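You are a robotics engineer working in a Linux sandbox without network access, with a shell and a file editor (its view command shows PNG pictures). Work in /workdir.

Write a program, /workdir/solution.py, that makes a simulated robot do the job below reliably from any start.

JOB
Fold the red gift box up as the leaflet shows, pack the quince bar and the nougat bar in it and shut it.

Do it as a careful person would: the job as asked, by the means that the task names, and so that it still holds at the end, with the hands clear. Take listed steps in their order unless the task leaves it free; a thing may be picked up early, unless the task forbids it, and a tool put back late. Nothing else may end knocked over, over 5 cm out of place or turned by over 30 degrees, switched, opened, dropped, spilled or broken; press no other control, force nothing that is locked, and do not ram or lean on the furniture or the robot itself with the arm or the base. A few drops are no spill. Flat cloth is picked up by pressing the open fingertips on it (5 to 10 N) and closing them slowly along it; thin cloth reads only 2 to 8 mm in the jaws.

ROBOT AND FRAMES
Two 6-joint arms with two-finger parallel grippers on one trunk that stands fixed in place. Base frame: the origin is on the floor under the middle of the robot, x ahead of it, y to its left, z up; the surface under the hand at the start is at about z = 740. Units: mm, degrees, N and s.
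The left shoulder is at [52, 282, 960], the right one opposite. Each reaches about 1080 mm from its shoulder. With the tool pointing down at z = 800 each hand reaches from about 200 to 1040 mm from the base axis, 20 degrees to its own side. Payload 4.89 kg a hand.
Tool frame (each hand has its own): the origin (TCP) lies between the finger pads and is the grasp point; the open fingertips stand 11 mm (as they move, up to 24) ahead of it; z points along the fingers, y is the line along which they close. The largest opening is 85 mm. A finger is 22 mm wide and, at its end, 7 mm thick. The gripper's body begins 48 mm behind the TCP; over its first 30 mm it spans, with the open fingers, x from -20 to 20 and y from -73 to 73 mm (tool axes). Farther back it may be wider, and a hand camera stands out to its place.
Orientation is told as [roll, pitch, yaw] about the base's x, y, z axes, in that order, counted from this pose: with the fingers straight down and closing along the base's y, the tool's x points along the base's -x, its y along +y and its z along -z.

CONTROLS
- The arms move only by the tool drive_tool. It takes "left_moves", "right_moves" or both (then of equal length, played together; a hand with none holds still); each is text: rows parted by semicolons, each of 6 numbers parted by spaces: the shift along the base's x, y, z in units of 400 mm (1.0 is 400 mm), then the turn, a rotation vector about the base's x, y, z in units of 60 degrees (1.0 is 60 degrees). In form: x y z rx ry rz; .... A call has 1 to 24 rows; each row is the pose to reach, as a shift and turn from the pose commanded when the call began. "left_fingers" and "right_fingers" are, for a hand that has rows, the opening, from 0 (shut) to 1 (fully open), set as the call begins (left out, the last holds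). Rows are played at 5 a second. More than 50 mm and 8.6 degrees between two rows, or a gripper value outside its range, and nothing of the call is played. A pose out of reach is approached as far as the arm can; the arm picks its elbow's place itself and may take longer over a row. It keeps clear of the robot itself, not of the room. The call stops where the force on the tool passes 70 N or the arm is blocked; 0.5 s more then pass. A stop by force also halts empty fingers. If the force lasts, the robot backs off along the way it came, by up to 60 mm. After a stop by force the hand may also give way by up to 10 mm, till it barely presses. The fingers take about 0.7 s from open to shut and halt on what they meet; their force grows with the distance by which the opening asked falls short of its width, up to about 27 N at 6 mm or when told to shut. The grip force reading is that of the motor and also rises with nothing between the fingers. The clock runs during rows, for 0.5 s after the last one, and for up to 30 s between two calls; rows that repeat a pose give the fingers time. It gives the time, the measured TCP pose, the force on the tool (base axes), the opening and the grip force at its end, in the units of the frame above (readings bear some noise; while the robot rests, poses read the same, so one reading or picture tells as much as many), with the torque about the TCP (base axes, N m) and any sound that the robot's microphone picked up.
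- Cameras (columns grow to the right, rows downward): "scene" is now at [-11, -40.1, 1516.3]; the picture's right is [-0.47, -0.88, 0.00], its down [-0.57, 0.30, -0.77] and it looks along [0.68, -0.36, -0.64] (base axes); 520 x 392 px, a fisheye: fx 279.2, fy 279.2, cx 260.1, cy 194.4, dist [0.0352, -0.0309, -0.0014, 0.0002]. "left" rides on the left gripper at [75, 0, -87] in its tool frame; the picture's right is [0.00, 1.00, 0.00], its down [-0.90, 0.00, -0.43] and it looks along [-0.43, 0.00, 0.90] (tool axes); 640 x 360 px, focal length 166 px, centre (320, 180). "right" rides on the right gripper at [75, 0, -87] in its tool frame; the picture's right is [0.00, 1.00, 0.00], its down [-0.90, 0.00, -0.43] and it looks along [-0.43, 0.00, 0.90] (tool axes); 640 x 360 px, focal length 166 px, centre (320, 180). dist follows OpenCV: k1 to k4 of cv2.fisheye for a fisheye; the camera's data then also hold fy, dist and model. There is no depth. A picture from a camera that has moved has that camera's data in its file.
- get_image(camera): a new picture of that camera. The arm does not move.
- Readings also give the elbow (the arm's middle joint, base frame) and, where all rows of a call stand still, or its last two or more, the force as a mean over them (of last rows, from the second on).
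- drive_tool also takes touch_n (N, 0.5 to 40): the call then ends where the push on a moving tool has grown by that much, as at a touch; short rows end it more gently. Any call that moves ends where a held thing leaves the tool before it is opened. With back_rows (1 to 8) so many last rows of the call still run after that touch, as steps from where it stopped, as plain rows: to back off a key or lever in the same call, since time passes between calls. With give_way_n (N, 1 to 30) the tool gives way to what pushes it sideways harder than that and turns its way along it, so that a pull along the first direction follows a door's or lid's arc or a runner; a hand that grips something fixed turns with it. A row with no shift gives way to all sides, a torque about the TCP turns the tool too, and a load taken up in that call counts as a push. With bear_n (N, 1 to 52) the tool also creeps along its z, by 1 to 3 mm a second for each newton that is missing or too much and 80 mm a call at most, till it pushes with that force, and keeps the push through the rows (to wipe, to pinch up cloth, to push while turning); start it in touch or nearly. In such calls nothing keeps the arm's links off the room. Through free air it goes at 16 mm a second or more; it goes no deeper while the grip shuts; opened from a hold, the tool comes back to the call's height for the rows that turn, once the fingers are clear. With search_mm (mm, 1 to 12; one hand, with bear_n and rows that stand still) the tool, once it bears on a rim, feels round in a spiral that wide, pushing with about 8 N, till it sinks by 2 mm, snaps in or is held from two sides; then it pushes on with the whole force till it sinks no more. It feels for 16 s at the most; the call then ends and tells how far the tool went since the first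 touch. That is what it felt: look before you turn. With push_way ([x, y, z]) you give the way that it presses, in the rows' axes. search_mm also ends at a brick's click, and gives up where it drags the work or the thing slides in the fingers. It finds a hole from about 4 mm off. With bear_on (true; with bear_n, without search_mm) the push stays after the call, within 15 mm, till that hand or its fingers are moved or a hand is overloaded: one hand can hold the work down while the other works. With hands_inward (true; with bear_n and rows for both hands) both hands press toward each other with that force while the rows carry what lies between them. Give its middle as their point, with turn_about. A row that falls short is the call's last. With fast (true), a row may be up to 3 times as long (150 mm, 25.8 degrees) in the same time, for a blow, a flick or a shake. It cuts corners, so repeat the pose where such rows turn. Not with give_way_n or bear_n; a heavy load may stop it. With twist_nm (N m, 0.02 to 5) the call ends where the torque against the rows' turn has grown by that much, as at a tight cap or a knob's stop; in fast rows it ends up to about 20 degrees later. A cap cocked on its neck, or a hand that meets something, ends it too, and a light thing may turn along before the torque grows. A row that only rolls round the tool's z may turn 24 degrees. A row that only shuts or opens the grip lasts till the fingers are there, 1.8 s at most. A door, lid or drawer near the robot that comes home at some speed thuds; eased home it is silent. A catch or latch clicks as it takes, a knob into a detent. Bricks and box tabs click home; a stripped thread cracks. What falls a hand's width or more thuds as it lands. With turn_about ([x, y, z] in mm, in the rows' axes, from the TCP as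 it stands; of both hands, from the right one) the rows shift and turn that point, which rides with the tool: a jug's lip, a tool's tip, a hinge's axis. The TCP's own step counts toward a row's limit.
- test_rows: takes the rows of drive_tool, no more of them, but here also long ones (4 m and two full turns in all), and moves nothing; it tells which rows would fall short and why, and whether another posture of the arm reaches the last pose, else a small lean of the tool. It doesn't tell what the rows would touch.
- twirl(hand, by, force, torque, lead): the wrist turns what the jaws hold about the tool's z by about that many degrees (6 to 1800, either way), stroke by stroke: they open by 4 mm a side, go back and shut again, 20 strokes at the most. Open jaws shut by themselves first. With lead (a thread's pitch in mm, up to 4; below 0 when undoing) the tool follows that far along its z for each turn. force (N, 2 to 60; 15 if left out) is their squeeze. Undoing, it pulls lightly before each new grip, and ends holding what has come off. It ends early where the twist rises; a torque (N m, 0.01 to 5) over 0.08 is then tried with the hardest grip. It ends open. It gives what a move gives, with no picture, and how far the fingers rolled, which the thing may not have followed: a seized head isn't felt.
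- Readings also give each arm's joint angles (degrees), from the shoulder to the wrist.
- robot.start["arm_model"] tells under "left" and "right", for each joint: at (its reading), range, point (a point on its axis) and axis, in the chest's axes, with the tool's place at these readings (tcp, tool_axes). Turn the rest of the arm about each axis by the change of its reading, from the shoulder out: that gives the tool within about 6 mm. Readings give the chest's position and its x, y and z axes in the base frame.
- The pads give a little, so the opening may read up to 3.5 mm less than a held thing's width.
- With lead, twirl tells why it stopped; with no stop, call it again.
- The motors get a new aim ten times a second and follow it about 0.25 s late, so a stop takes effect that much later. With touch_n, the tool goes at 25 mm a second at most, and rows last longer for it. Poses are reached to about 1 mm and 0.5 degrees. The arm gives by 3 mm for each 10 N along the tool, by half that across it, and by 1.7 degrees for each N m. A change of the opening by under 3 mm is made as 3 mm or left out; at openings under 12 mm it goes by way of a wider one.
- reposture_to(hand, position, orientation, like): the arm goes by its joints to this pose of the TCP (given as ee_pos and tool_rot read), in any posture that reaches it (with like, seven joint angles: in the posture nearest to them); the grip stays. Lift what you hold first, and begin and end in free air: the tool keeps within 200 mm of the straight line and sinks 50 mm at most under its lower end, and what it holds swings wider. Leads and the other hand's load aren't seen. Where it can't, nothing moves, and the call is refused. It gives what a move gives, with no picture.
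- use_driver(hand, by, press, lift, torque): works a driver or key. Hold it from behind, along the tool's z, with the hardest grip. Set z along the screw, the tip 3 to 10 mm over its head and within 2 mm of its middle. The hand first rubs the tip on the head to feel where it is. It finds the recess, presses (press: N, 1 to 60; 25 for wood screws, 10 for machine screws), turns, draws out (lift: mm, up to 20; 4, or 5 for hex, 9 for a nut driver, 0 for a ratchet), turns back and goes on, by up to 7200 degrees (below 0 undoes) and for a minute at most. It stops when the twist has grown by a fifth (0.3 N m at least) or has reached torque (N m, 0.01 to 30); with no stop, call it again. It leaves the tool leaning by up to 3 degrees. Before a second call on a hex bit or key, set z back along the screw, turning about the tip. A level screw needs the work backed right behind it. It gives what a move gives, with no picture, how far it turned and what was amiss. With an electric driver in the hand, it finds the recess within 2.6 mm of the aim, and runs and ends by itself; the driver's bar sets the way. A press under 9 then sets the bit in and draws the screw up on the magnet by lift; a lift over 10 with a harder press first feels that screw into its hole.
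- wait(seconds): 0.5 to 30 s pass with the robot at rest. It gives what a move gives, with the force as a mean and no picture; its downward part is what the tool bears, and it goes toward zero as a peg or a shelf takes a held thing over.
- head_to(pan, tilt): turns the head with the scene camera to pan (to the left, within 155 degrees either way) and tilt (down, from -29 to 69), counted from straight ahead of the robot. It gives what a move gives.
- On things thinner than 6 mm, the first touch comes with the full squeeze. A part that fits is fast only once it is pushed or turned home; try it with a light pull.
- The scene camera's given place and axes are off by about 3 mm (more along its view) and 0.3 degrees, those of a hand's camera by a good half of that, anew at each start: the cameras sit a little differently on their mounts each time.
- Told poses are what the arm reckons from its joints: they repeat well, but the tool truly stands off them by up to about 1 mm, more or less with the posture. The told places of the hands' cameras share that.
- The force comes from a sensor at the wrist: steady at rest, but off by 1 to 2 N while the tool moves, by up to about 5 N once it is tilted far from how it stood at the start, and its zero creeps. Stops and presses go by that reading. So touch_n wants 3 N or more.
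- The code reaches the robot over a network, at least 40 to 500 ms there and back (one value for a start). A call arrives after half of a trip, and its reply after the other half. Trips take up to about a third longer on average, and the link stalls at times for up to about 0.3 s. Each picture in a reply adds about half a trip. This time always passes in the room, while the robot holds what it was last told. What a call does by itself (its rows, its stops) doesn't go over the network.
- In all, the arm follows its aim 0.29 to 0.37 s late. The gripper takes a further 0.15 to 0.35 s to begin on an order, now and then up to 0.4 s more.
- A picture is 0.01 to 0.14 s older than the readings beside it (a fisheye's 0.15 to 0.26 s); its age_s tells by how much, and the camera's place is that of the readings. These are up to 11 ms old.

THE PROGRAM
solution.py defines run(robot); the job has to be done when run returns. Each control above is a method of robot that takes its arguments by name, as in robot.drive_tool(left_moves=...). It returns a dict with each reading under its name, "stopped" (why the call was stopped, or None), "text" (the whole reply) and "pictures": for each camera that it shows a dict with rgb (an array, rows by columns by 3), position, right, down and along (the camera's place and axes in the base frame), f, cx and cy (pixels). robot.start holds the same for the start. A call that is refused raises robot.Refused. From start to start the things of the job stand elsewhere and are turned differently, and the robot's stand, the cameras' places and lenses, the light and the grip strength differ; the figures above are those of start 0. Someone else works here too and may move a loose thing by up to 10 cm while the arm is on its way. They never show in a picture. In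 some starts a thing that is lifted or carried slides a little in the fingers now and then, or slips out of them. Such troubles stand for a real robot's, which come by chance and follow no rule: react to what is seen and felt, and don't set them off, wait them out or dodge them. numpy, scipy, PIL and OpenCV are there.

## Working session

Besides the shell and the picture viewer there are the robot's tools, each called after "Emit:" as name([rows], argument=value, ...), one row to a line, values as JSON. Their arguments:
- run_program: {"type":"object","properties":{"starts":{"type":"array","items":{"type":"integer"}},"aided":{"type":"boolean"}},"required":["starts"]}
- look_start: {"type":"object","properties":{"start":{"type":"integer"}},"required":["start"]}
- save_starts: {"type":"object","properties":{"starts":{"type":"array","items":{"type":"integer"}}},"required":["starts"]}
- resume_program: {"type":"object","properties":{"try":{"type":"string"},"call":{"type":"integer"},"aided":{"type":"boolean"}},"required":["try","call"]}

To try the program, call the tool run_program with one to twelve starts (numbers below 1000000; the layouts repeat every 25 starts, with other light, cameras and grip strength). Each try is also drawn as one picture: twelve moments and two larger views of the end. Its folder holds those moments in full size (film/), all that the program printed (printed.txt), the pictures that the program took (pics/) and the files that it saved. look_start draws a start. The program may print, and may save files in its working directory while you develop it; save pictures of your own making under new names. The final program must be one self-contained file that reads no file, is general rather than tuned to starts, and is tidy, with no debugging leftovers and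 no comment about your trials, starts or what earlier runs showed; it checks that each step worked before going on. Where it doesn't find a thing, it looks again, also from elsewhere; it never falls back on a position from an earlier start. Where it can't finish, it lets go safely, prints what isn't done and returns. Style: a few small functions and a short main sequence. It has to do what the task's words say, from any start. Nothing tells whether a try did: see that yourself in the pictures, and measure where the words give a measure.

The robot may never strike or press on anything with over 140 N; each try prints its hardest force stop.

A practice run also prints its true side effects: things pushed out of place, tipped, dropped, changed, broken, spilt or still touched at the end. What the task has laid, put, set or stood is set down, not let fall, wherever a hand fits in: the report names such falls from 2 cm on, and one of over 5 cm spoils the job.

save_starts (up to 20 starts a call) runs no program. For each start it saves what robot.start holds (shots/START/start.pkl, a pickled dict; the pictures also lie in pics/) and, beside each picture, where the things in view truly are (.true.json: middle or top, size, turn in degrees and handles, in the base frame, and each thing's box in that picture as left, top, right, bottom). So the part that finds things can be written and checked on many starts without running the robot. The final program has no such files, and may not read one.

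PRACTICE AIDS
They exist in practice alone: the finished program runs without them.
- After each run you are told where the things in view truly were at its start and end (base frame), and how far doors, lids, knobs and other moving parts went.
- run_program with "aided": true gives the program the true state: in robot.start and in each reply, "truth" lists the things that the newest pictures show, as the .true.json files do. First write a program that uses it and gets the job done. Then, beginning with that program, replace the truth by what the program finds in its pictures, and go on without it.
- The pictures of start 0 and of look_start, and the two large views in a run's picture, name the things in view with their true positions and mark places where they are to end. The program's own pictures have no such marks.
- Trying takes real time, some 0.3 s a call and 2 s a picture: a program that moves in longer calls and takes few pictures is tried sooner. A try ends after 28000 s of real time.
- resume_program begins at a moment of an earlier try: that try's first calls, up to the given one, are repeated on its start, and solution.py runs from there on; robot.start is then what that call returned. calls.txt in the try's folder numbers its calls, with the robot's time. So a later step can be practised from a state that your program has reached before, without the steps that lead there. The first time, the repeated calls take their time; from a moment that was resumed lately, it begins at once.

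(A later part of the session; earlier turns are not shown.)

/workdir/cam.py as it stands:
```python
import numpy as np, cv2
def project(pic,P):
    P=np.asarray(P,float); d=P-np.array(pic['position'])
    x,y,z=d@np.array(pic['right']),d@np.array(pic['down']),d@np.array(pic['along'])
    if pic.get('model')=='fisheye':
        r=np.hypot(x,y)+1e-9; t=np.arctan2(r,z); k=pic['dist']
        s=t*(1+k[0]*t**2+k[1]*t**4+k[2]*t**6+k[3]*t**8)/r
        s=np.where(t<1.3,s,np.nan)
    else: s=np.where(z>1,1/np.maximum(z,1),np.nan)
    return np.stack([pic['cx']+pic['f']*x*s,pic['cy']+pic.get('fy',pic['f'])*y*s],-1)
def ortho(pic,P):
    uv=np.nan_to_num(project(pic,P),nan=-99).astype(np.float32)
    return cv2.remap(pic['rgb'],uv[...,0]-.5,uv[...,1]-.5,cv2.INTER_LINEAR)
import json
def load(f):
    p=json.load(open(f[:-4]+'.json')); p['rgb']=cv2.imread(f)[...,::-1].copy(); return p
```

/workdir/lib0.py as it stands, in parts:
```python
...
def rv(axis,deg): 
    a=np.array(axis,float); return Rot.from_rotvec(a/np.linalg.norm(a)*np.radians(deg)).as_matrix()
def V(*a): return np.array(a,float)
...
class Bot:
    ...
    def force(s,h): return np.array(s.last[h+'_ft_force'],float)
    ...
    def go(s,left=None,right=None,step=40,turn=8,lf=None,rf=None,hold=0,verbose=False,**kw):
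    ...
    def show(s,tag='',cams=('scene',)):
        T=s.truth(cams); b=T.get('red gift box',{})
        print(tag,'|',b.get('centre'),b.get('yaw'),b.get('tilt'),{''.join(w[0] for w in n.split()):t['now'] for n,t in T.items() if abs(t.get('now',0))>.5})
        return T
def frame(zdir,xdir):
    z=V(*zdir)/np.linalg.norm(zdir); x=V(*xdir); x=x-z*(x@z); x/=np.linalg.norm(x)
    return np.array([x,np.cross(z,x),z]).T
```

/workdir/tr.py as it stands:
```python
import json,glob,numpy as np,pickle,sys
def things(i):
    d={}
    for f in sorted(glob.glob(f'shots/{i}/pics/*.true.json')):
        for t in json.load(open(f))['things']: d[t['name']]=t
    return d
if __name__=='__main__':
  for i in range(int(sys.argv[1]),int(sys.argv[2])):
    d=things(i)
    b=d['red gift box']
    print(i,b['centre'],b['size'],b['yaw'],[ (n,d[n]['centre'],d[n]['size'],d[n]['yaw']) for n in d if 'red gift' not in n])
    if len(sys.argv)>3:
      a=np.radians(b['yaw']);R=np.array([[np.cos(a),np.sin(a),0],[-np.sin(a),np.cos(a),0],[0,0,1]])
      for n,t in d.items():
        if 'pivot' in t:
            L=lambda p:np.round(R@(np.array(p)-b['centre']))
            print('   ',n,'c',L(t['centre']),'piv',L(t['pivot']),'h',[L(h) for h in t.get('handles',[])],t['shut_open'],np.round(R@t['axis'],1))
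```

```bash
cd /workdir && cat > e7.py <<'E'
def run(robot):
    b=Bot(robot)
    c=V(640,113,740); B=rv(Z,-121)
    def at(pt,R,off): return (c+B@V(*pt)-B@R@V(*off),B@R)
    R2=rv(X,50)@frame(-Z,-Y)
    def Q(a,r=50):
        s,k=np.sin(np.radians(a)),np.cos(np.radians(a))
        return at((-30,-56-r*k-s,1+r*s-k),R2,(-11,0,24))
    b.go(left=Q(-12),step=10)
    a0=-10
    for top,w in ((130,0),(130,1),(130,2),(130,4)):
        b.go(left=[Q(a,50) for a in np.arange(a0,top+1,10)],hold=1)
        b.show(top); print(B.T@b.force('left'))
        for i in range(w): b.last=robot.wait(seconds=30); print(B.T@b.force('left'))
        b.go(left=[Q(a,50) for a in np.arange(top,39,-10)],hold=1); a0=40; b.show('released')
    b.last=robot.wait(seconds=30);b.show('later')
E
cat lib0.py e7.py > solution.py
```

```text
(no output)
```

Emit:
resume_program(try="runs/015_start2", call=14, aided=true)

```text
start 2: the program ran to its end; ended at 300 s after 26 calls; force stops 0; side effects: gift box is still touched; picture: runs/019_start2/film.png
truly, at the start (base frame, mm): red gift box middle [707.0, 56.0, 741.0], turned -102.0 degrees; quince bar middle [464.0, -151.0, 757.0], turned 179.0 degrees; red gift box inside top [711.0, 55.0, 742.0], turned -102.0 degrees; nougat bar middle [458.0, -235.0, 756.0], turned 172.0 degrees; red gift box left front ear middle [649.0, 184.0, 741.0], turned to -0.0 degrees (shut 90.0, open 0.0); red gift box left wall top middle [740.0, 206.0, 741.0], turned to 0.0 degrees (shut 90.0, open 0.0); red gift box left inner wall middle [747.0, 237.0, 741.0], turned to 0.0 degrees (shut 90.0, open 0.0); red gift box left outer wall middle [734.0, 174.0, 741.0], turned to -0.0 degrees (shut 90.0, open 0.0); red gift box front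 wall middle [624.0, 74.0, 741.0], turned to 0.0 degrees (shut 90.0, open 0.0); sweets board middle [461.0, -193.0, 744.0], turned 176.0 degrees; red gift box left back ear middle [814.0, 148.0, 741.0], turned to 0.0 degrees (shut 90.0, open 0.0); red gift box right front ear middle [601.0, -36.0, 741.0], turned to -0.0 degrees (shut 90.0, open 0.0); red gift box right inner wall middle [668.0, -125.0, 741.0], turned to 0.0 degrees (shut 90.0, open 0.0); red gift box back wall middle [792.0, 37.0, 741.0], turned to -0.0 degrees (shut 90.0, open 0.0); red gift box right wall top middle [674.0, -94.0, 741.0], turned to 0.0 degrees (shut 90.0, open 0.0); red gift box right outer wall middle [681.0, -62.0, 741.0], turned to -0.0 degrees (shut 90.0, open 0.0)
truly, at the end (base frame, mm): red gift box middle [641.0, 113.0, 741.0], turned -121.0 degrees; quince bar middle [464.0, -151.0, 757.0], turned 179.0 degrees; red gift box inside top [644.0, 111.0, 742.0], turned -121.0 degrees; nougat bar middle [458.0, -235.0, 756.0], turned 172.0 degrees; red gift box back wall middle [714.0, 68.0, 741.0], turned to 0.0 degrees (shut 90.0, open 0.0); red gift box front wall middle [587.0, 145.0, 770.0], turned to 76.4 degrees (shut 90.0, open 0.0); red gift box left front ear middle [646.0, 242.0, 769.0], turned to 0.0 degrees (shut 90.0, open 0.0); red gift box right back ear middle [654.0, -28.0, 741.0], turned to 0.1 degrees (shut 90.0, open 0.0); red gift box right outer wall middle [578.0, 9.0, 741.0], turned to 0.0 degrees (shut 90.0, open 0.0); red gift box left back ear middle [772.0, 166.0, 741.0], turned to 0.0 degrees (shut 90.0, open 0.0); red gift box lid middle [787.0, 24.0, 741.0], turned to -0.0 degrees (shut 90.0, open 0.0); red gift box left outer wall middle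 [703.0, 216.0, 741.0], turned to 0.0 degrees (shut 90.0, open 0.0); red gift box right front ear middle [529.0, 49.0, 769.0], turned to 0.0 degrees (shut 90.0, open 0.0); red gift box right lid wing middle [734.0, -66.0, 741.0], turned to 0.0 degrees (shut 90.0, open 0.0); red gift box left lid wing middle [843.0, 113.0, 741.0], turned to 0.0 degrees (shut 90.0, open 0.0); red gift box right inner wall middle [545.0, -46.0, 741.0], turned to -0.0 degrees (shut 90.0, open 0.0)
truly, parts that move: red gift box left front ear turns from 90 (shut) to 0 (open) degrees: -0 at the start, -0 to -0 on the way, 0 at the end; red gift box left wall top turns from 90 (shut) to 0 (open) degrees: 0 at the start, 0 to 0 on the way, 0 at the end; red gift box left inner wall turns from 90 (shut) to 0 (open) degrees: 0 at the start, 0 to 0 on the way, -0 at the end; red gift box left outer wall turns from 90 (shut) to 0 (open) degrees: -0 at the start, -0 to -0 on the way, 0 at the end; red gift box front wall turns from 90 (shut) to 0 (open) degrees: 0 at the start, 0 to 129.5 on the way, 76.4 at the end; red gift box left back ear turns from 90 (shut) to 0 (open) degrees: 0 at the start, 0 to 0 on the way, 0 at the end; red gift box right front ear turns from 90 (shut) to 0 (open) degrees: -0 at the start, -0 to -0 on the way, 0 at the end; red gift box right inner wall turns from 90 (shut) to 0 (open) degrees: 0 at the start, 0 to 0 on the way, -0 at the end
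130 | [640.0, 113.0, 741.0] -121.0 0 {'fw': 129.2}
[-0.3 -2.   1.3]
released | [640.0, 113.0, 741.0] -121.0 0 {'fw': 67.5}
130 | [640.0, 113.0, 741.0] -121.0 0 {'fw': 128.9}
[ 0.8 -2.2  1.7]
[ 0.2 -1.7  1.6]
released | [640.0, 113.0, 741.0] -121.0 0 {'fw': 76.0}
130 | [640.0, 113.0, 741.0] -121.0 0 {'fw': 129.4}
[ 0.2 -2.2  1.1]
[-0.1 -2.   1.5]
[ 0.2 -2.1  1.3]
released | [641.0, 113.0, 741.0] -121.0 0 {'fw': 76.4}
130 | [641.0, 113.0, 741.0] -121.0 0 {'fw': 129.4}
[-0.5 -1.6  1.5]
[-0.4 -1.9  1.3]
[-0.3 -2.   1.5]
[-0.6 -2.2  1.3]
[-0.4 -2.2  1.6]
released | [641.0, 113.0, 741.0] -121.0 0 {'fw': 76.5}
later | [641.0, 113.0, 741.0] -121.0 0 {'fw': 76.4}
```

```bash
cd /workdir
ls -la --time-style=full-iso runs/019_start2 runs/019_start2/pics | head -30; cat runs/019_start2/calls.txt | cut -c1-150 | head -50
```

```text
runs/019_start2:
total 1520
drwxr-xr-x  4 agent agent    4096 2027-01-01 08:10:34.102791531 +0000 .
drwxr-xr-x 19 agent agent    4096 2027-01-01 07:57:42.850763342 +0000 ..
-rw-r--r--  1 agent agent     780 1970-01-01 00:00:00.000000000 +0000 calls.txt
drwxr-xr-x  2 agent agent    4096 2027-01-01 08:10:34.082791530 +0000 film
-rw-r--r--  1 agent agent 1522190 1970-01-01 00:00:00.000000000 +0000 film.png
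drwxr-xr-x  2 agent agent    4096 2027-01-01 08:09:51.296014161 +0000 pics
-rw-r--r--  1 agent agent     663 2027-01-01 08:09:51.322789967 +0000 printed.txt
-rw-r--r--  1 agent agent    4417 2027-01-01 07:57:42.860358990 +0000 solution.py

runs/019_start2/pics:
total 3168
drwxr-xr-x 2 agent agent   4096 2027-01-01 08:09:51.296014161 +0000 .
drwxr-xr-x 4 agent agent   4096 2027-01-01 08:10:34.102791531 +0000 ..
-rw-r--r-- 1 agent agent    270 1970-01-01 00:00:00.000000000 +0000 020_scene.json
-rw-r--r-- 1 agent agent 317408 1970-01-01 00:00:00.000000000 +0000 020_scene.png
-rw-r--r-- 1 agent agent    270 1970-01-01 00:00:00.000000000 +0000 024_scene.json
-rw-r--r-- 1 agent agent 316779 1970-01-01 00:00:00.000000000 +0000 024_scene.png
-rw-r--r-- 1 agent agent    270 1970-01-01 00:00:00.000000000 +0000 026_scene.json
-rw-r--r-- 1 agent agent 316841 1970-01-01 00:00:00.000000000 +0000 026_scene.png
-rw-r--r-- 1 agent agent    270 1970-01-01 00:00:00.000000000 +0000 028_scene.json
-rw-r--r-- 1 agent agent 316851 1970-01-01 00:00:00.000000000 +0000 028_scene.png
-rw-r--r-- 1 agent agent    270 1970-01-01 00:00:00.000000000 +0000 032_scene.json
-rw-r--r-- 1 agent agent 316951 1970-01-01 00:00:00.000000000 +0000 032_scene.png
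-rw-r--r-- 1 agent agent    270 1970-01-01 00:00:00.000000000 +0000 034_scene.json
-rw-r--r-- 1 agent agent 316909 1970-01-01 00:00:00.000000000 +0000 034_scene.png
-rw-r--r-- 1 agent agent    270 1970-01-01 00:00:00.000000000 +0000 040_scene.json
-rw-r--r-- 1 agent agent 316901 1970-01-01 00:00:00.000000000 +0000 040_scene.png
-rw-r--r-- 1 agent agent    270 1970-01-01 00:00:00.000000000 +0000 042_scene.json
1 0.1 s get_image
2 3.7 s drive_tool
3 4.9 s drive_tool
4 6.8 s drive_tool
5 8.1 s drive_tool
6 11.5 s drive_tool
7 11.7 s get_image
8 12.8 s drive_tool
9 16.2 s drive_tool
10 18.9 s drive_tool
11 20.1 s drive_tool
12 22.5 s drive_tool
13 24.0 s drive_tool
14 24.2 s get_image
15 25.9 s drive_tool
16 29.9 s drive_tool
17 30.1 s get_image
18 33.3 s drive_tool
19 33.5 s get_image
20 36.6 s drive_tool
21 36.8 s get_image
22 67.6 s wait
23 70.6 s drive_tool
24 70.8 s get_image
25 74.1 s drive_tool
26 74.3 s get_image
27 105.2 s wait
28 135.9 s wait
29 138.9 s drive_tool
30 139.2 s get_image
31 142.3 s drive_tool
32 142.5 s get_image
33 173.4 s wait
34 204.1 s wait
35 234.9 s wait
36 265.6 s wait
37 268.6 s drive_tool
38 268.9 s get_image
39 299.7 s wait
40 299.9 s get_image
```

```bash
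cd /workdir && for r in runs/*; do a=$(stat -c %Y $r/solution.py); b=$(stat -c %Y $r/printed.txt); c=$(stat -c %Y $r); echo $r real $((b-a)) tot $((c-a)) calls $(wc -l < $r/calls.txt) pics $(grep -c get_image $r/calls.txt) sim $(tail -1 $r/calls.txt); done; nproc; uptime
```

```text
runs/003_start3 real 0 tot 1798781142 calls pics sim
runs/004_start3 real 26 tot 60 calls 23 pics 11 sim 23 22.6 s get_image
runs/005_start3 real 34 tot 71 calls 33 pics 16 sim 33 34.7 s get_image
runs/006_start2 real 89 tot 102 calls 28 pics 4 sim 28 50.9 s drive_tool
runs/007_start2 real 119 tot 166 calls 30 pics 12 sim 30 37.0 s get_image
runs/008_start2 real 120 tot 163 calls 30 pics 12 sim 30 40.8 s get_image
runs/009_start2 real 134 tot 180 calls 35 pics 11 sim 35 47.9 s get_image
runs/010_start2 real 120 tot 153 calls 25 pics 8 sim 25 45.5 s get_image
runs/011_start2 real 15 tot 21 calls 5 pics 1 sim 5 10.5 s drive_tool
runs/012_start2 real 284 tot 322 calls 52 pics 20 sim 52 99.6 s get_image
runs/013_start2 real 260 tot 295 calls 53 pics 21 sim 53 97.0 s get_image
runs/014_start2 real 248 tot 289 calls 55 pics 22 sim 55 83.8 s get_image
runs/015_start2 real 221 tot 271 calls 45 pics 18 sim 45 84.8 s get_image
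runs/016_start2 real 298 tot 345 calls 45 pics 17 sim 45 111.4 s get_image
runs/017_start2 real 408 tot 451 calls 54 pics 22 sim 54 142.8 s get_image
runs/018_start2 real 215 tot 226 calls 67 pics 22 sim 67 91.8 s get_image
runs/019_start2 real 729 tot 772 calls 40 pics 12 sim 40 299.9 s get_image
2
 08:38:41 up  3:20,  0 users,  load average: 0.02, 0.01, 0.00stat: cannot statx 'runs/003_start3/solution.py': No such file or directory
stat: cannot statx 'runs/003_start3/printed.txt': No such file or directory
bash: runs/003_start3/calls.txt: No such file or directory
grep: runs/003_start3/calls.txt: No such file or directory
tail: cannot open 'runs/003_start3/calls.txt' for reading: No such file or directory
```

```bash
cd /workdir && ls runs/004_start3/pics runs/005_start3/pics | grep png | tr '\n' ' '; cat runs/004_start3/solution.py | tail -25; python3 - <<'E'
import os
os.environ['MUJOCO_GL']='osmesa'
try:
    import mujoco
    m=mujoco.MjModel.from_xml_string('<mujoco><worldbody><geom size="1"/></worldbody></mujoco>')
    r=mujoco.Renderer(m); print('osmesa ok')
except Exception as e: print('fail',repr(e)[:200])
E
python3 - <<'E'
import os
os.environ['MUJOCO_GL']='egl'
try:
    import mujoco
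    m=mujoco.MjModel.from_xml_string('<mujoco><worldbody><geom size="1"/></worldbody></mujoco>')
    r=mujoco.Renderer(m); print('egl ok')
except Exception as e: print('fail',repr(e)[:200])
E
```

```text
000_left.png 000_right.png 000_scene.png 002_right.png 005_right.png 007_right.png 009_right.png 011_right.png 014_right.png 016_right.png 020_left.png 022_left.png 024_left.png 027_left.png 000_left.png 000_right.png 000_scene.png 004_left.png 006_left.png 008_left.png 011_left.png 013_left.png 015_left.png 017_left.png 020_scene.png 022_left.png 024_left.png 026_left.png 029_left.png 031_left.png 033_left.png 036_left.png 038_left.png                 return s.last
            for h in rows: s.cmd[h]=rows[h][a:a+24][-1]
        return s.last
    def pic(s,c):
        return s.r.get_image(camera=c)['pictures'][c]
def run(robot):
    b=Bot(robot)
    T={t['name']:t for t in robot.start['truth']} if isinstance(robot.start['truth'],list) else robot.start['truth']
    print(robot.start['truth'])
    c=np.array([973,-290,873.]); yaw=33
    Z=rv([0,0,1],yaw)
    pics=[]
    r=b.go(right=(c+Z@[-250,0,130],rpy(0,-40,yaw)),verbose=True)
    print(r.keys(), r['pictures'].keys())
    pics.append(b.pic('right'))
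    for dy in(-130,0,130):
      for dz,dx in((110,-55),(25,-95)):
        b.go(right=(c+Z@[dx-20,dy,dz-30],rpy(0,-40,yaw)))
        pics.append(b.pic('right'))
    b.go(right=(c+Z@[-250,0,180],rpy(0,0,0)))
    c=np.array([691,93,741.]); 
    for dx,dy,yaw in((0,0,0),(0,-100,0),(100,-50,0),(-100,-50,0)):
        b.go(left=(c+[dx,dy,130],rpy(0,25,yaw)))
        pics.append(b.pic('left'))
    pickle.dump(pics,open('pics1.pkl','wb'))
fail AttributeError("'NoneType' object has no attribute 'glGetError'")
fail AttributeError("'NoneType' object has no attribute 'eglQueryString'")
```

```bash
cd /workdir && cat > o1.py <<'E'
from cam import *; import glob
c=np.array([691,93,741.8]); a=np.radians(-160); B=np.array([[np.cos(a),-np.sin(a),0],[np.sin(a),np.cos(a),0],[0,0,1]])
s=1.3
xs=np.arange(-230,230,1/s); ys=np.arange(295,-130,-1/s)
G=np.stack([*np.meshgrid(xs,ys),np.zeros((len(ys),len(xs)))],-1)@B.T+c
ims=[ortho(load(f'runs/004_start3/pics/{n}_left.png'),G)[...,::-1] for n in('020','022','024','027')]
cv2.imwrite('v/a.png',np.vstack([np.hstack(ims[:2]),np.hstack(ims[2:])]))
E
python3 o1.py
```

```text
(no output)
```

View /workdir/v/a.png

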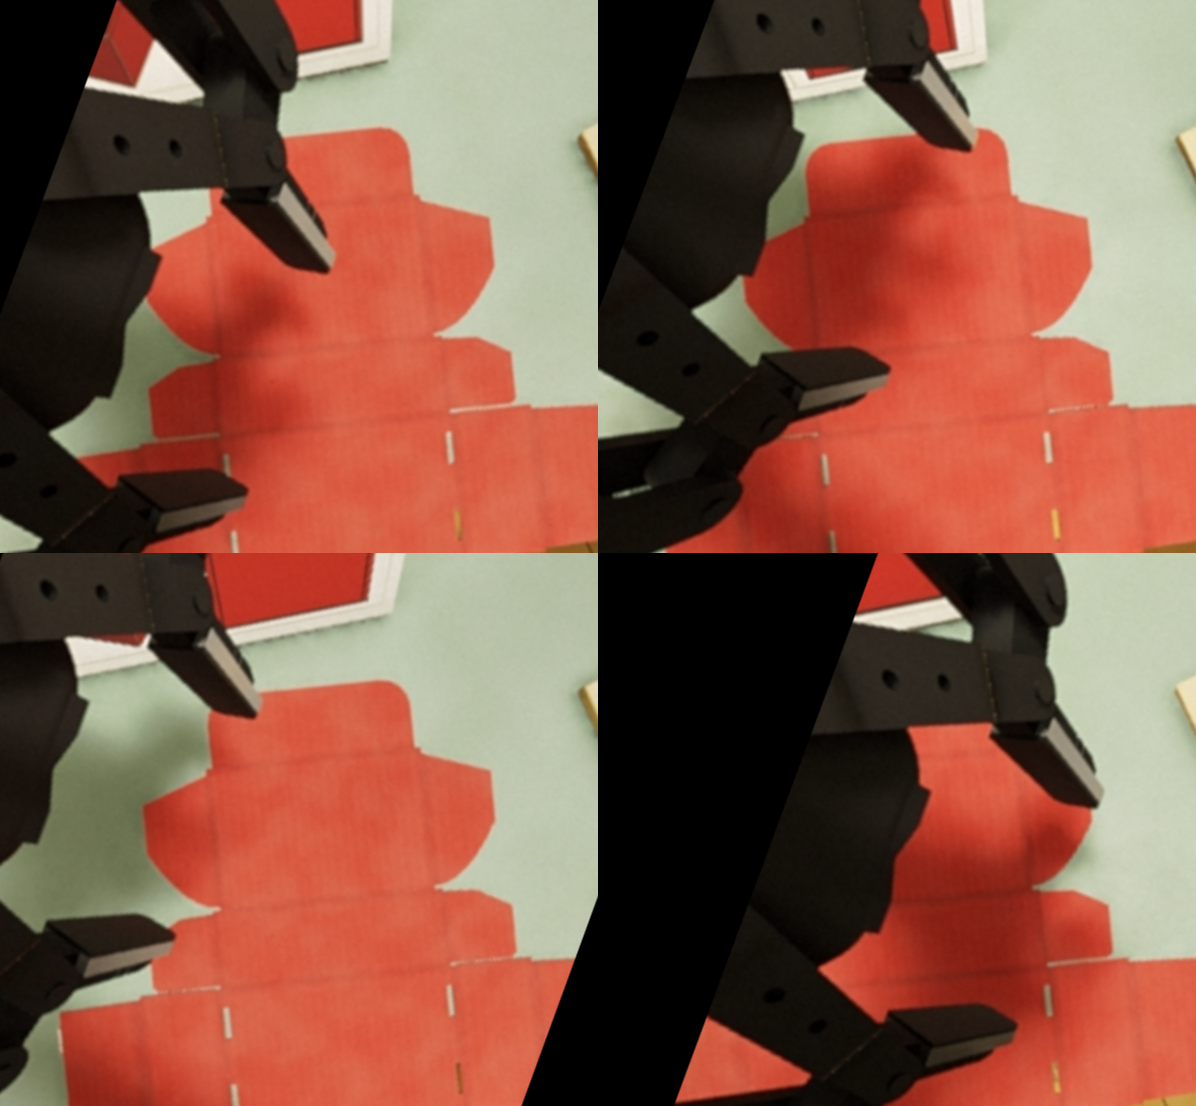

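```bash
cd /workdir && cat > o1.py <<'E'
from cam import *; import glob
def Rz(d): a=np.radians(d); return np.array([[np.cos(a),-np.sin(a),0],[np.sin(a),np.cos(a),0],[0,0,1]])
c=np.array([691,93,741.8])+Rz(-160)@[33.3,-86.9,0]; B=Rz(-160+5.5)
s=4
xs=np.arange(50,230,1/s); ys=np.arange(290,-10,-1/s)
G=np.stack([*np.meshgrid(xs,ys),np.zeros((len(ys),len(xs)))],-1)
ims=[]
for n,m in(('024',1),('024',-1)):
    im=ortho(load(f'runs/004_start3/pics/{n}_left.png'),(G*[m,1,1])@B.T+c)[...,::-1].copy()
    for x in range(60,230,10):
        cv2.line(im,((x-50)*s,0),((x-50)*s,2000),(255,255,255) if x%50 else (255,0,0),1); cv2.putText(im,str(x),((x-50)*s-10,12),0,.4,(0,0,0))
    for y in range(0,290,10):
        cv2.line(im,(0,(290-y)*s),(2000,(290-y)*s),(255,255,255) if y%50 else (255,0,0),1); cv2.putText(im,str(y),(0,(290-y)*s),0,.4,(0,0,0))
    ims.append(im)
cv2.imwrite('v/a.png',np.hstack(ims))
E
python3 o1.py
```

```text
(no output)
```

View /workdir/v/a.png

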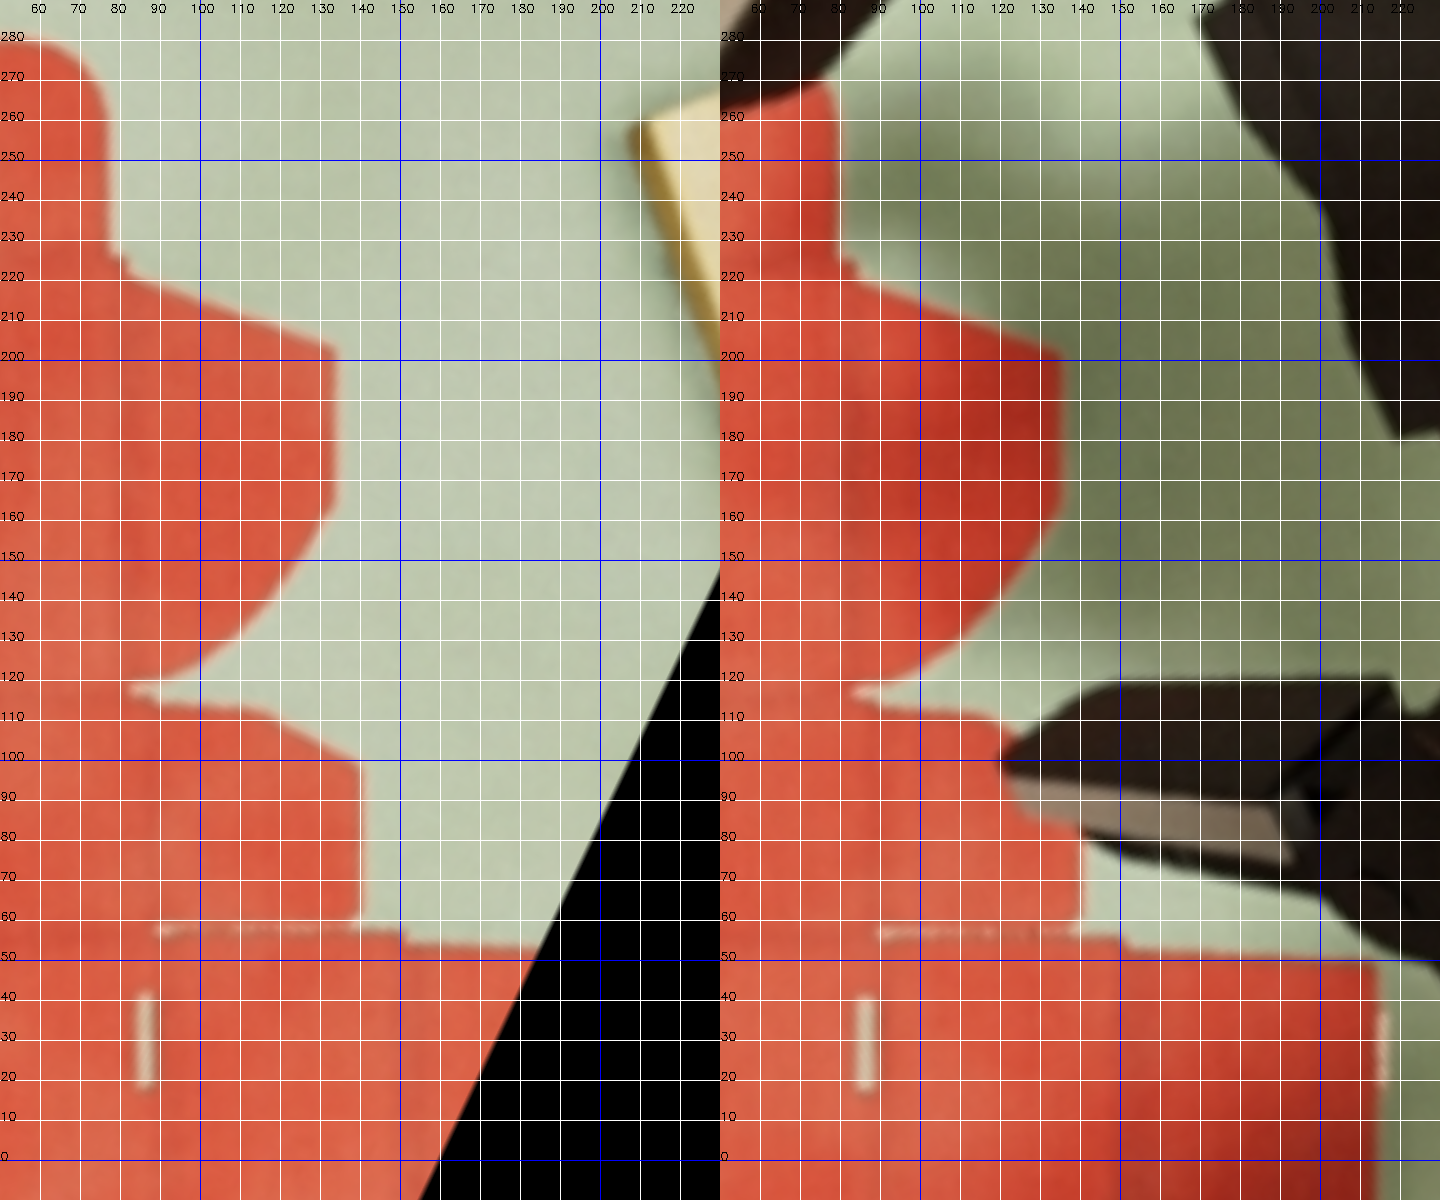

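```bash
cd /workdir
cat runs/018_start2/printed.txt | cut -c1-220; cat runs/015_start2/printed.txt | head -8 | cut -c1-200
```

```text
tr N 3.3 [-0.2  1.8  5. ] asked (0, -50) 0 got [  3. -27.] 0.0
tr N 7.7 [-0.1 -3.   8.3] asked (0, 50) 0 got [ 1.8 38.2] -1.0
tr N 7.1 [-0.5  2.9  8.3] asked (0, -50) 0 got [  2.2 -19.2] 1.0
   >> 32.4 stopped in row 1 (left hand): the held thing left the tool; the commanded pose is now the measured one
tr open N 16.0 [-0.3 -3.7 13.4] asked (0, 50) 0 got [-2.2 36.2] -1.0
rot base N 9.6 [ 1.5 -2.5  8.8] asked (0, 0) -20 got [-1.  1.] 0.0
rot base N 3.3 [0.2 0.  2.9] asked (0, 0) 20 got [ 0. -1.] 0.0
rot inner N 7.9 [-0.5 -1.4  7.5] asked (0, 0) 15 got [ 0.4 -0.3] 13.0
rot outer N 8.1 [0.5 0.5 7.9] asked (0, 0) -15 got [-0.1  0.8] -11.0
rot backwall N 8.0 [ 1.5 -1.8  7.3] asked (0, 0) -15 got [-0.3 -0.5] -1.0
rot crease N 6.7 [0.9 1.2 7.8] asked (0, 0) 15 got [ 0.2 -0. ] 1.0
drag inner N 5.0 [-3.3  0.3  5.6] asked (40, 0) 0 got [32.5 -0.1] -3.0
[-2.3  0.9  7.8]
[ 2.6 -2.2  7.3]
slid | [640.0, 113.0, 741.0] -121.0 0 {}
[-3.6 -1.7 15.9]
below [ -29.5 -135.1  -11.6] [ 0.2 -1.4  0.4] [ 3.1 -2.5 15.8]
 | [639.0, 113.0, 741.0] -121.0 0 {}
30 [-30.  -99.8  25. ] [-0.7 -2.7 -1.7] [ 3.4 -1.7 17.1]
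 | [640.0, 113.0, 743.0] -121.0 2 {'bw': 2.0, 'fw': 26.6}
```

```bash
cd /workdir && cat > o2.py <<'E'
from cam import *; import glob
from tr import things
s=.25
xs=np.arange(1350,150,-1/s); ys=np.arange(750,-650,-1/s)
Yg,Xg=np.meshgrid(ys,xs); G=np.stack([Xg,Yg,Xg*0+741],-1)
ims=[]
for i in range(25):
    im=ortho(load(f'shots/{i}/pics/000_scene.png'),G)[...,::-1].copy(); cv2.putText(im,str(i),(5,20),0,.7,(255,255,0),2); ims.append(im)
cv2.imwrite('v/a.png',np.vstack([np.hstack(ims[i:i+5]) for i in range(0,25,5)]))
E
python3 o2.py
```

```text
(no output)
```

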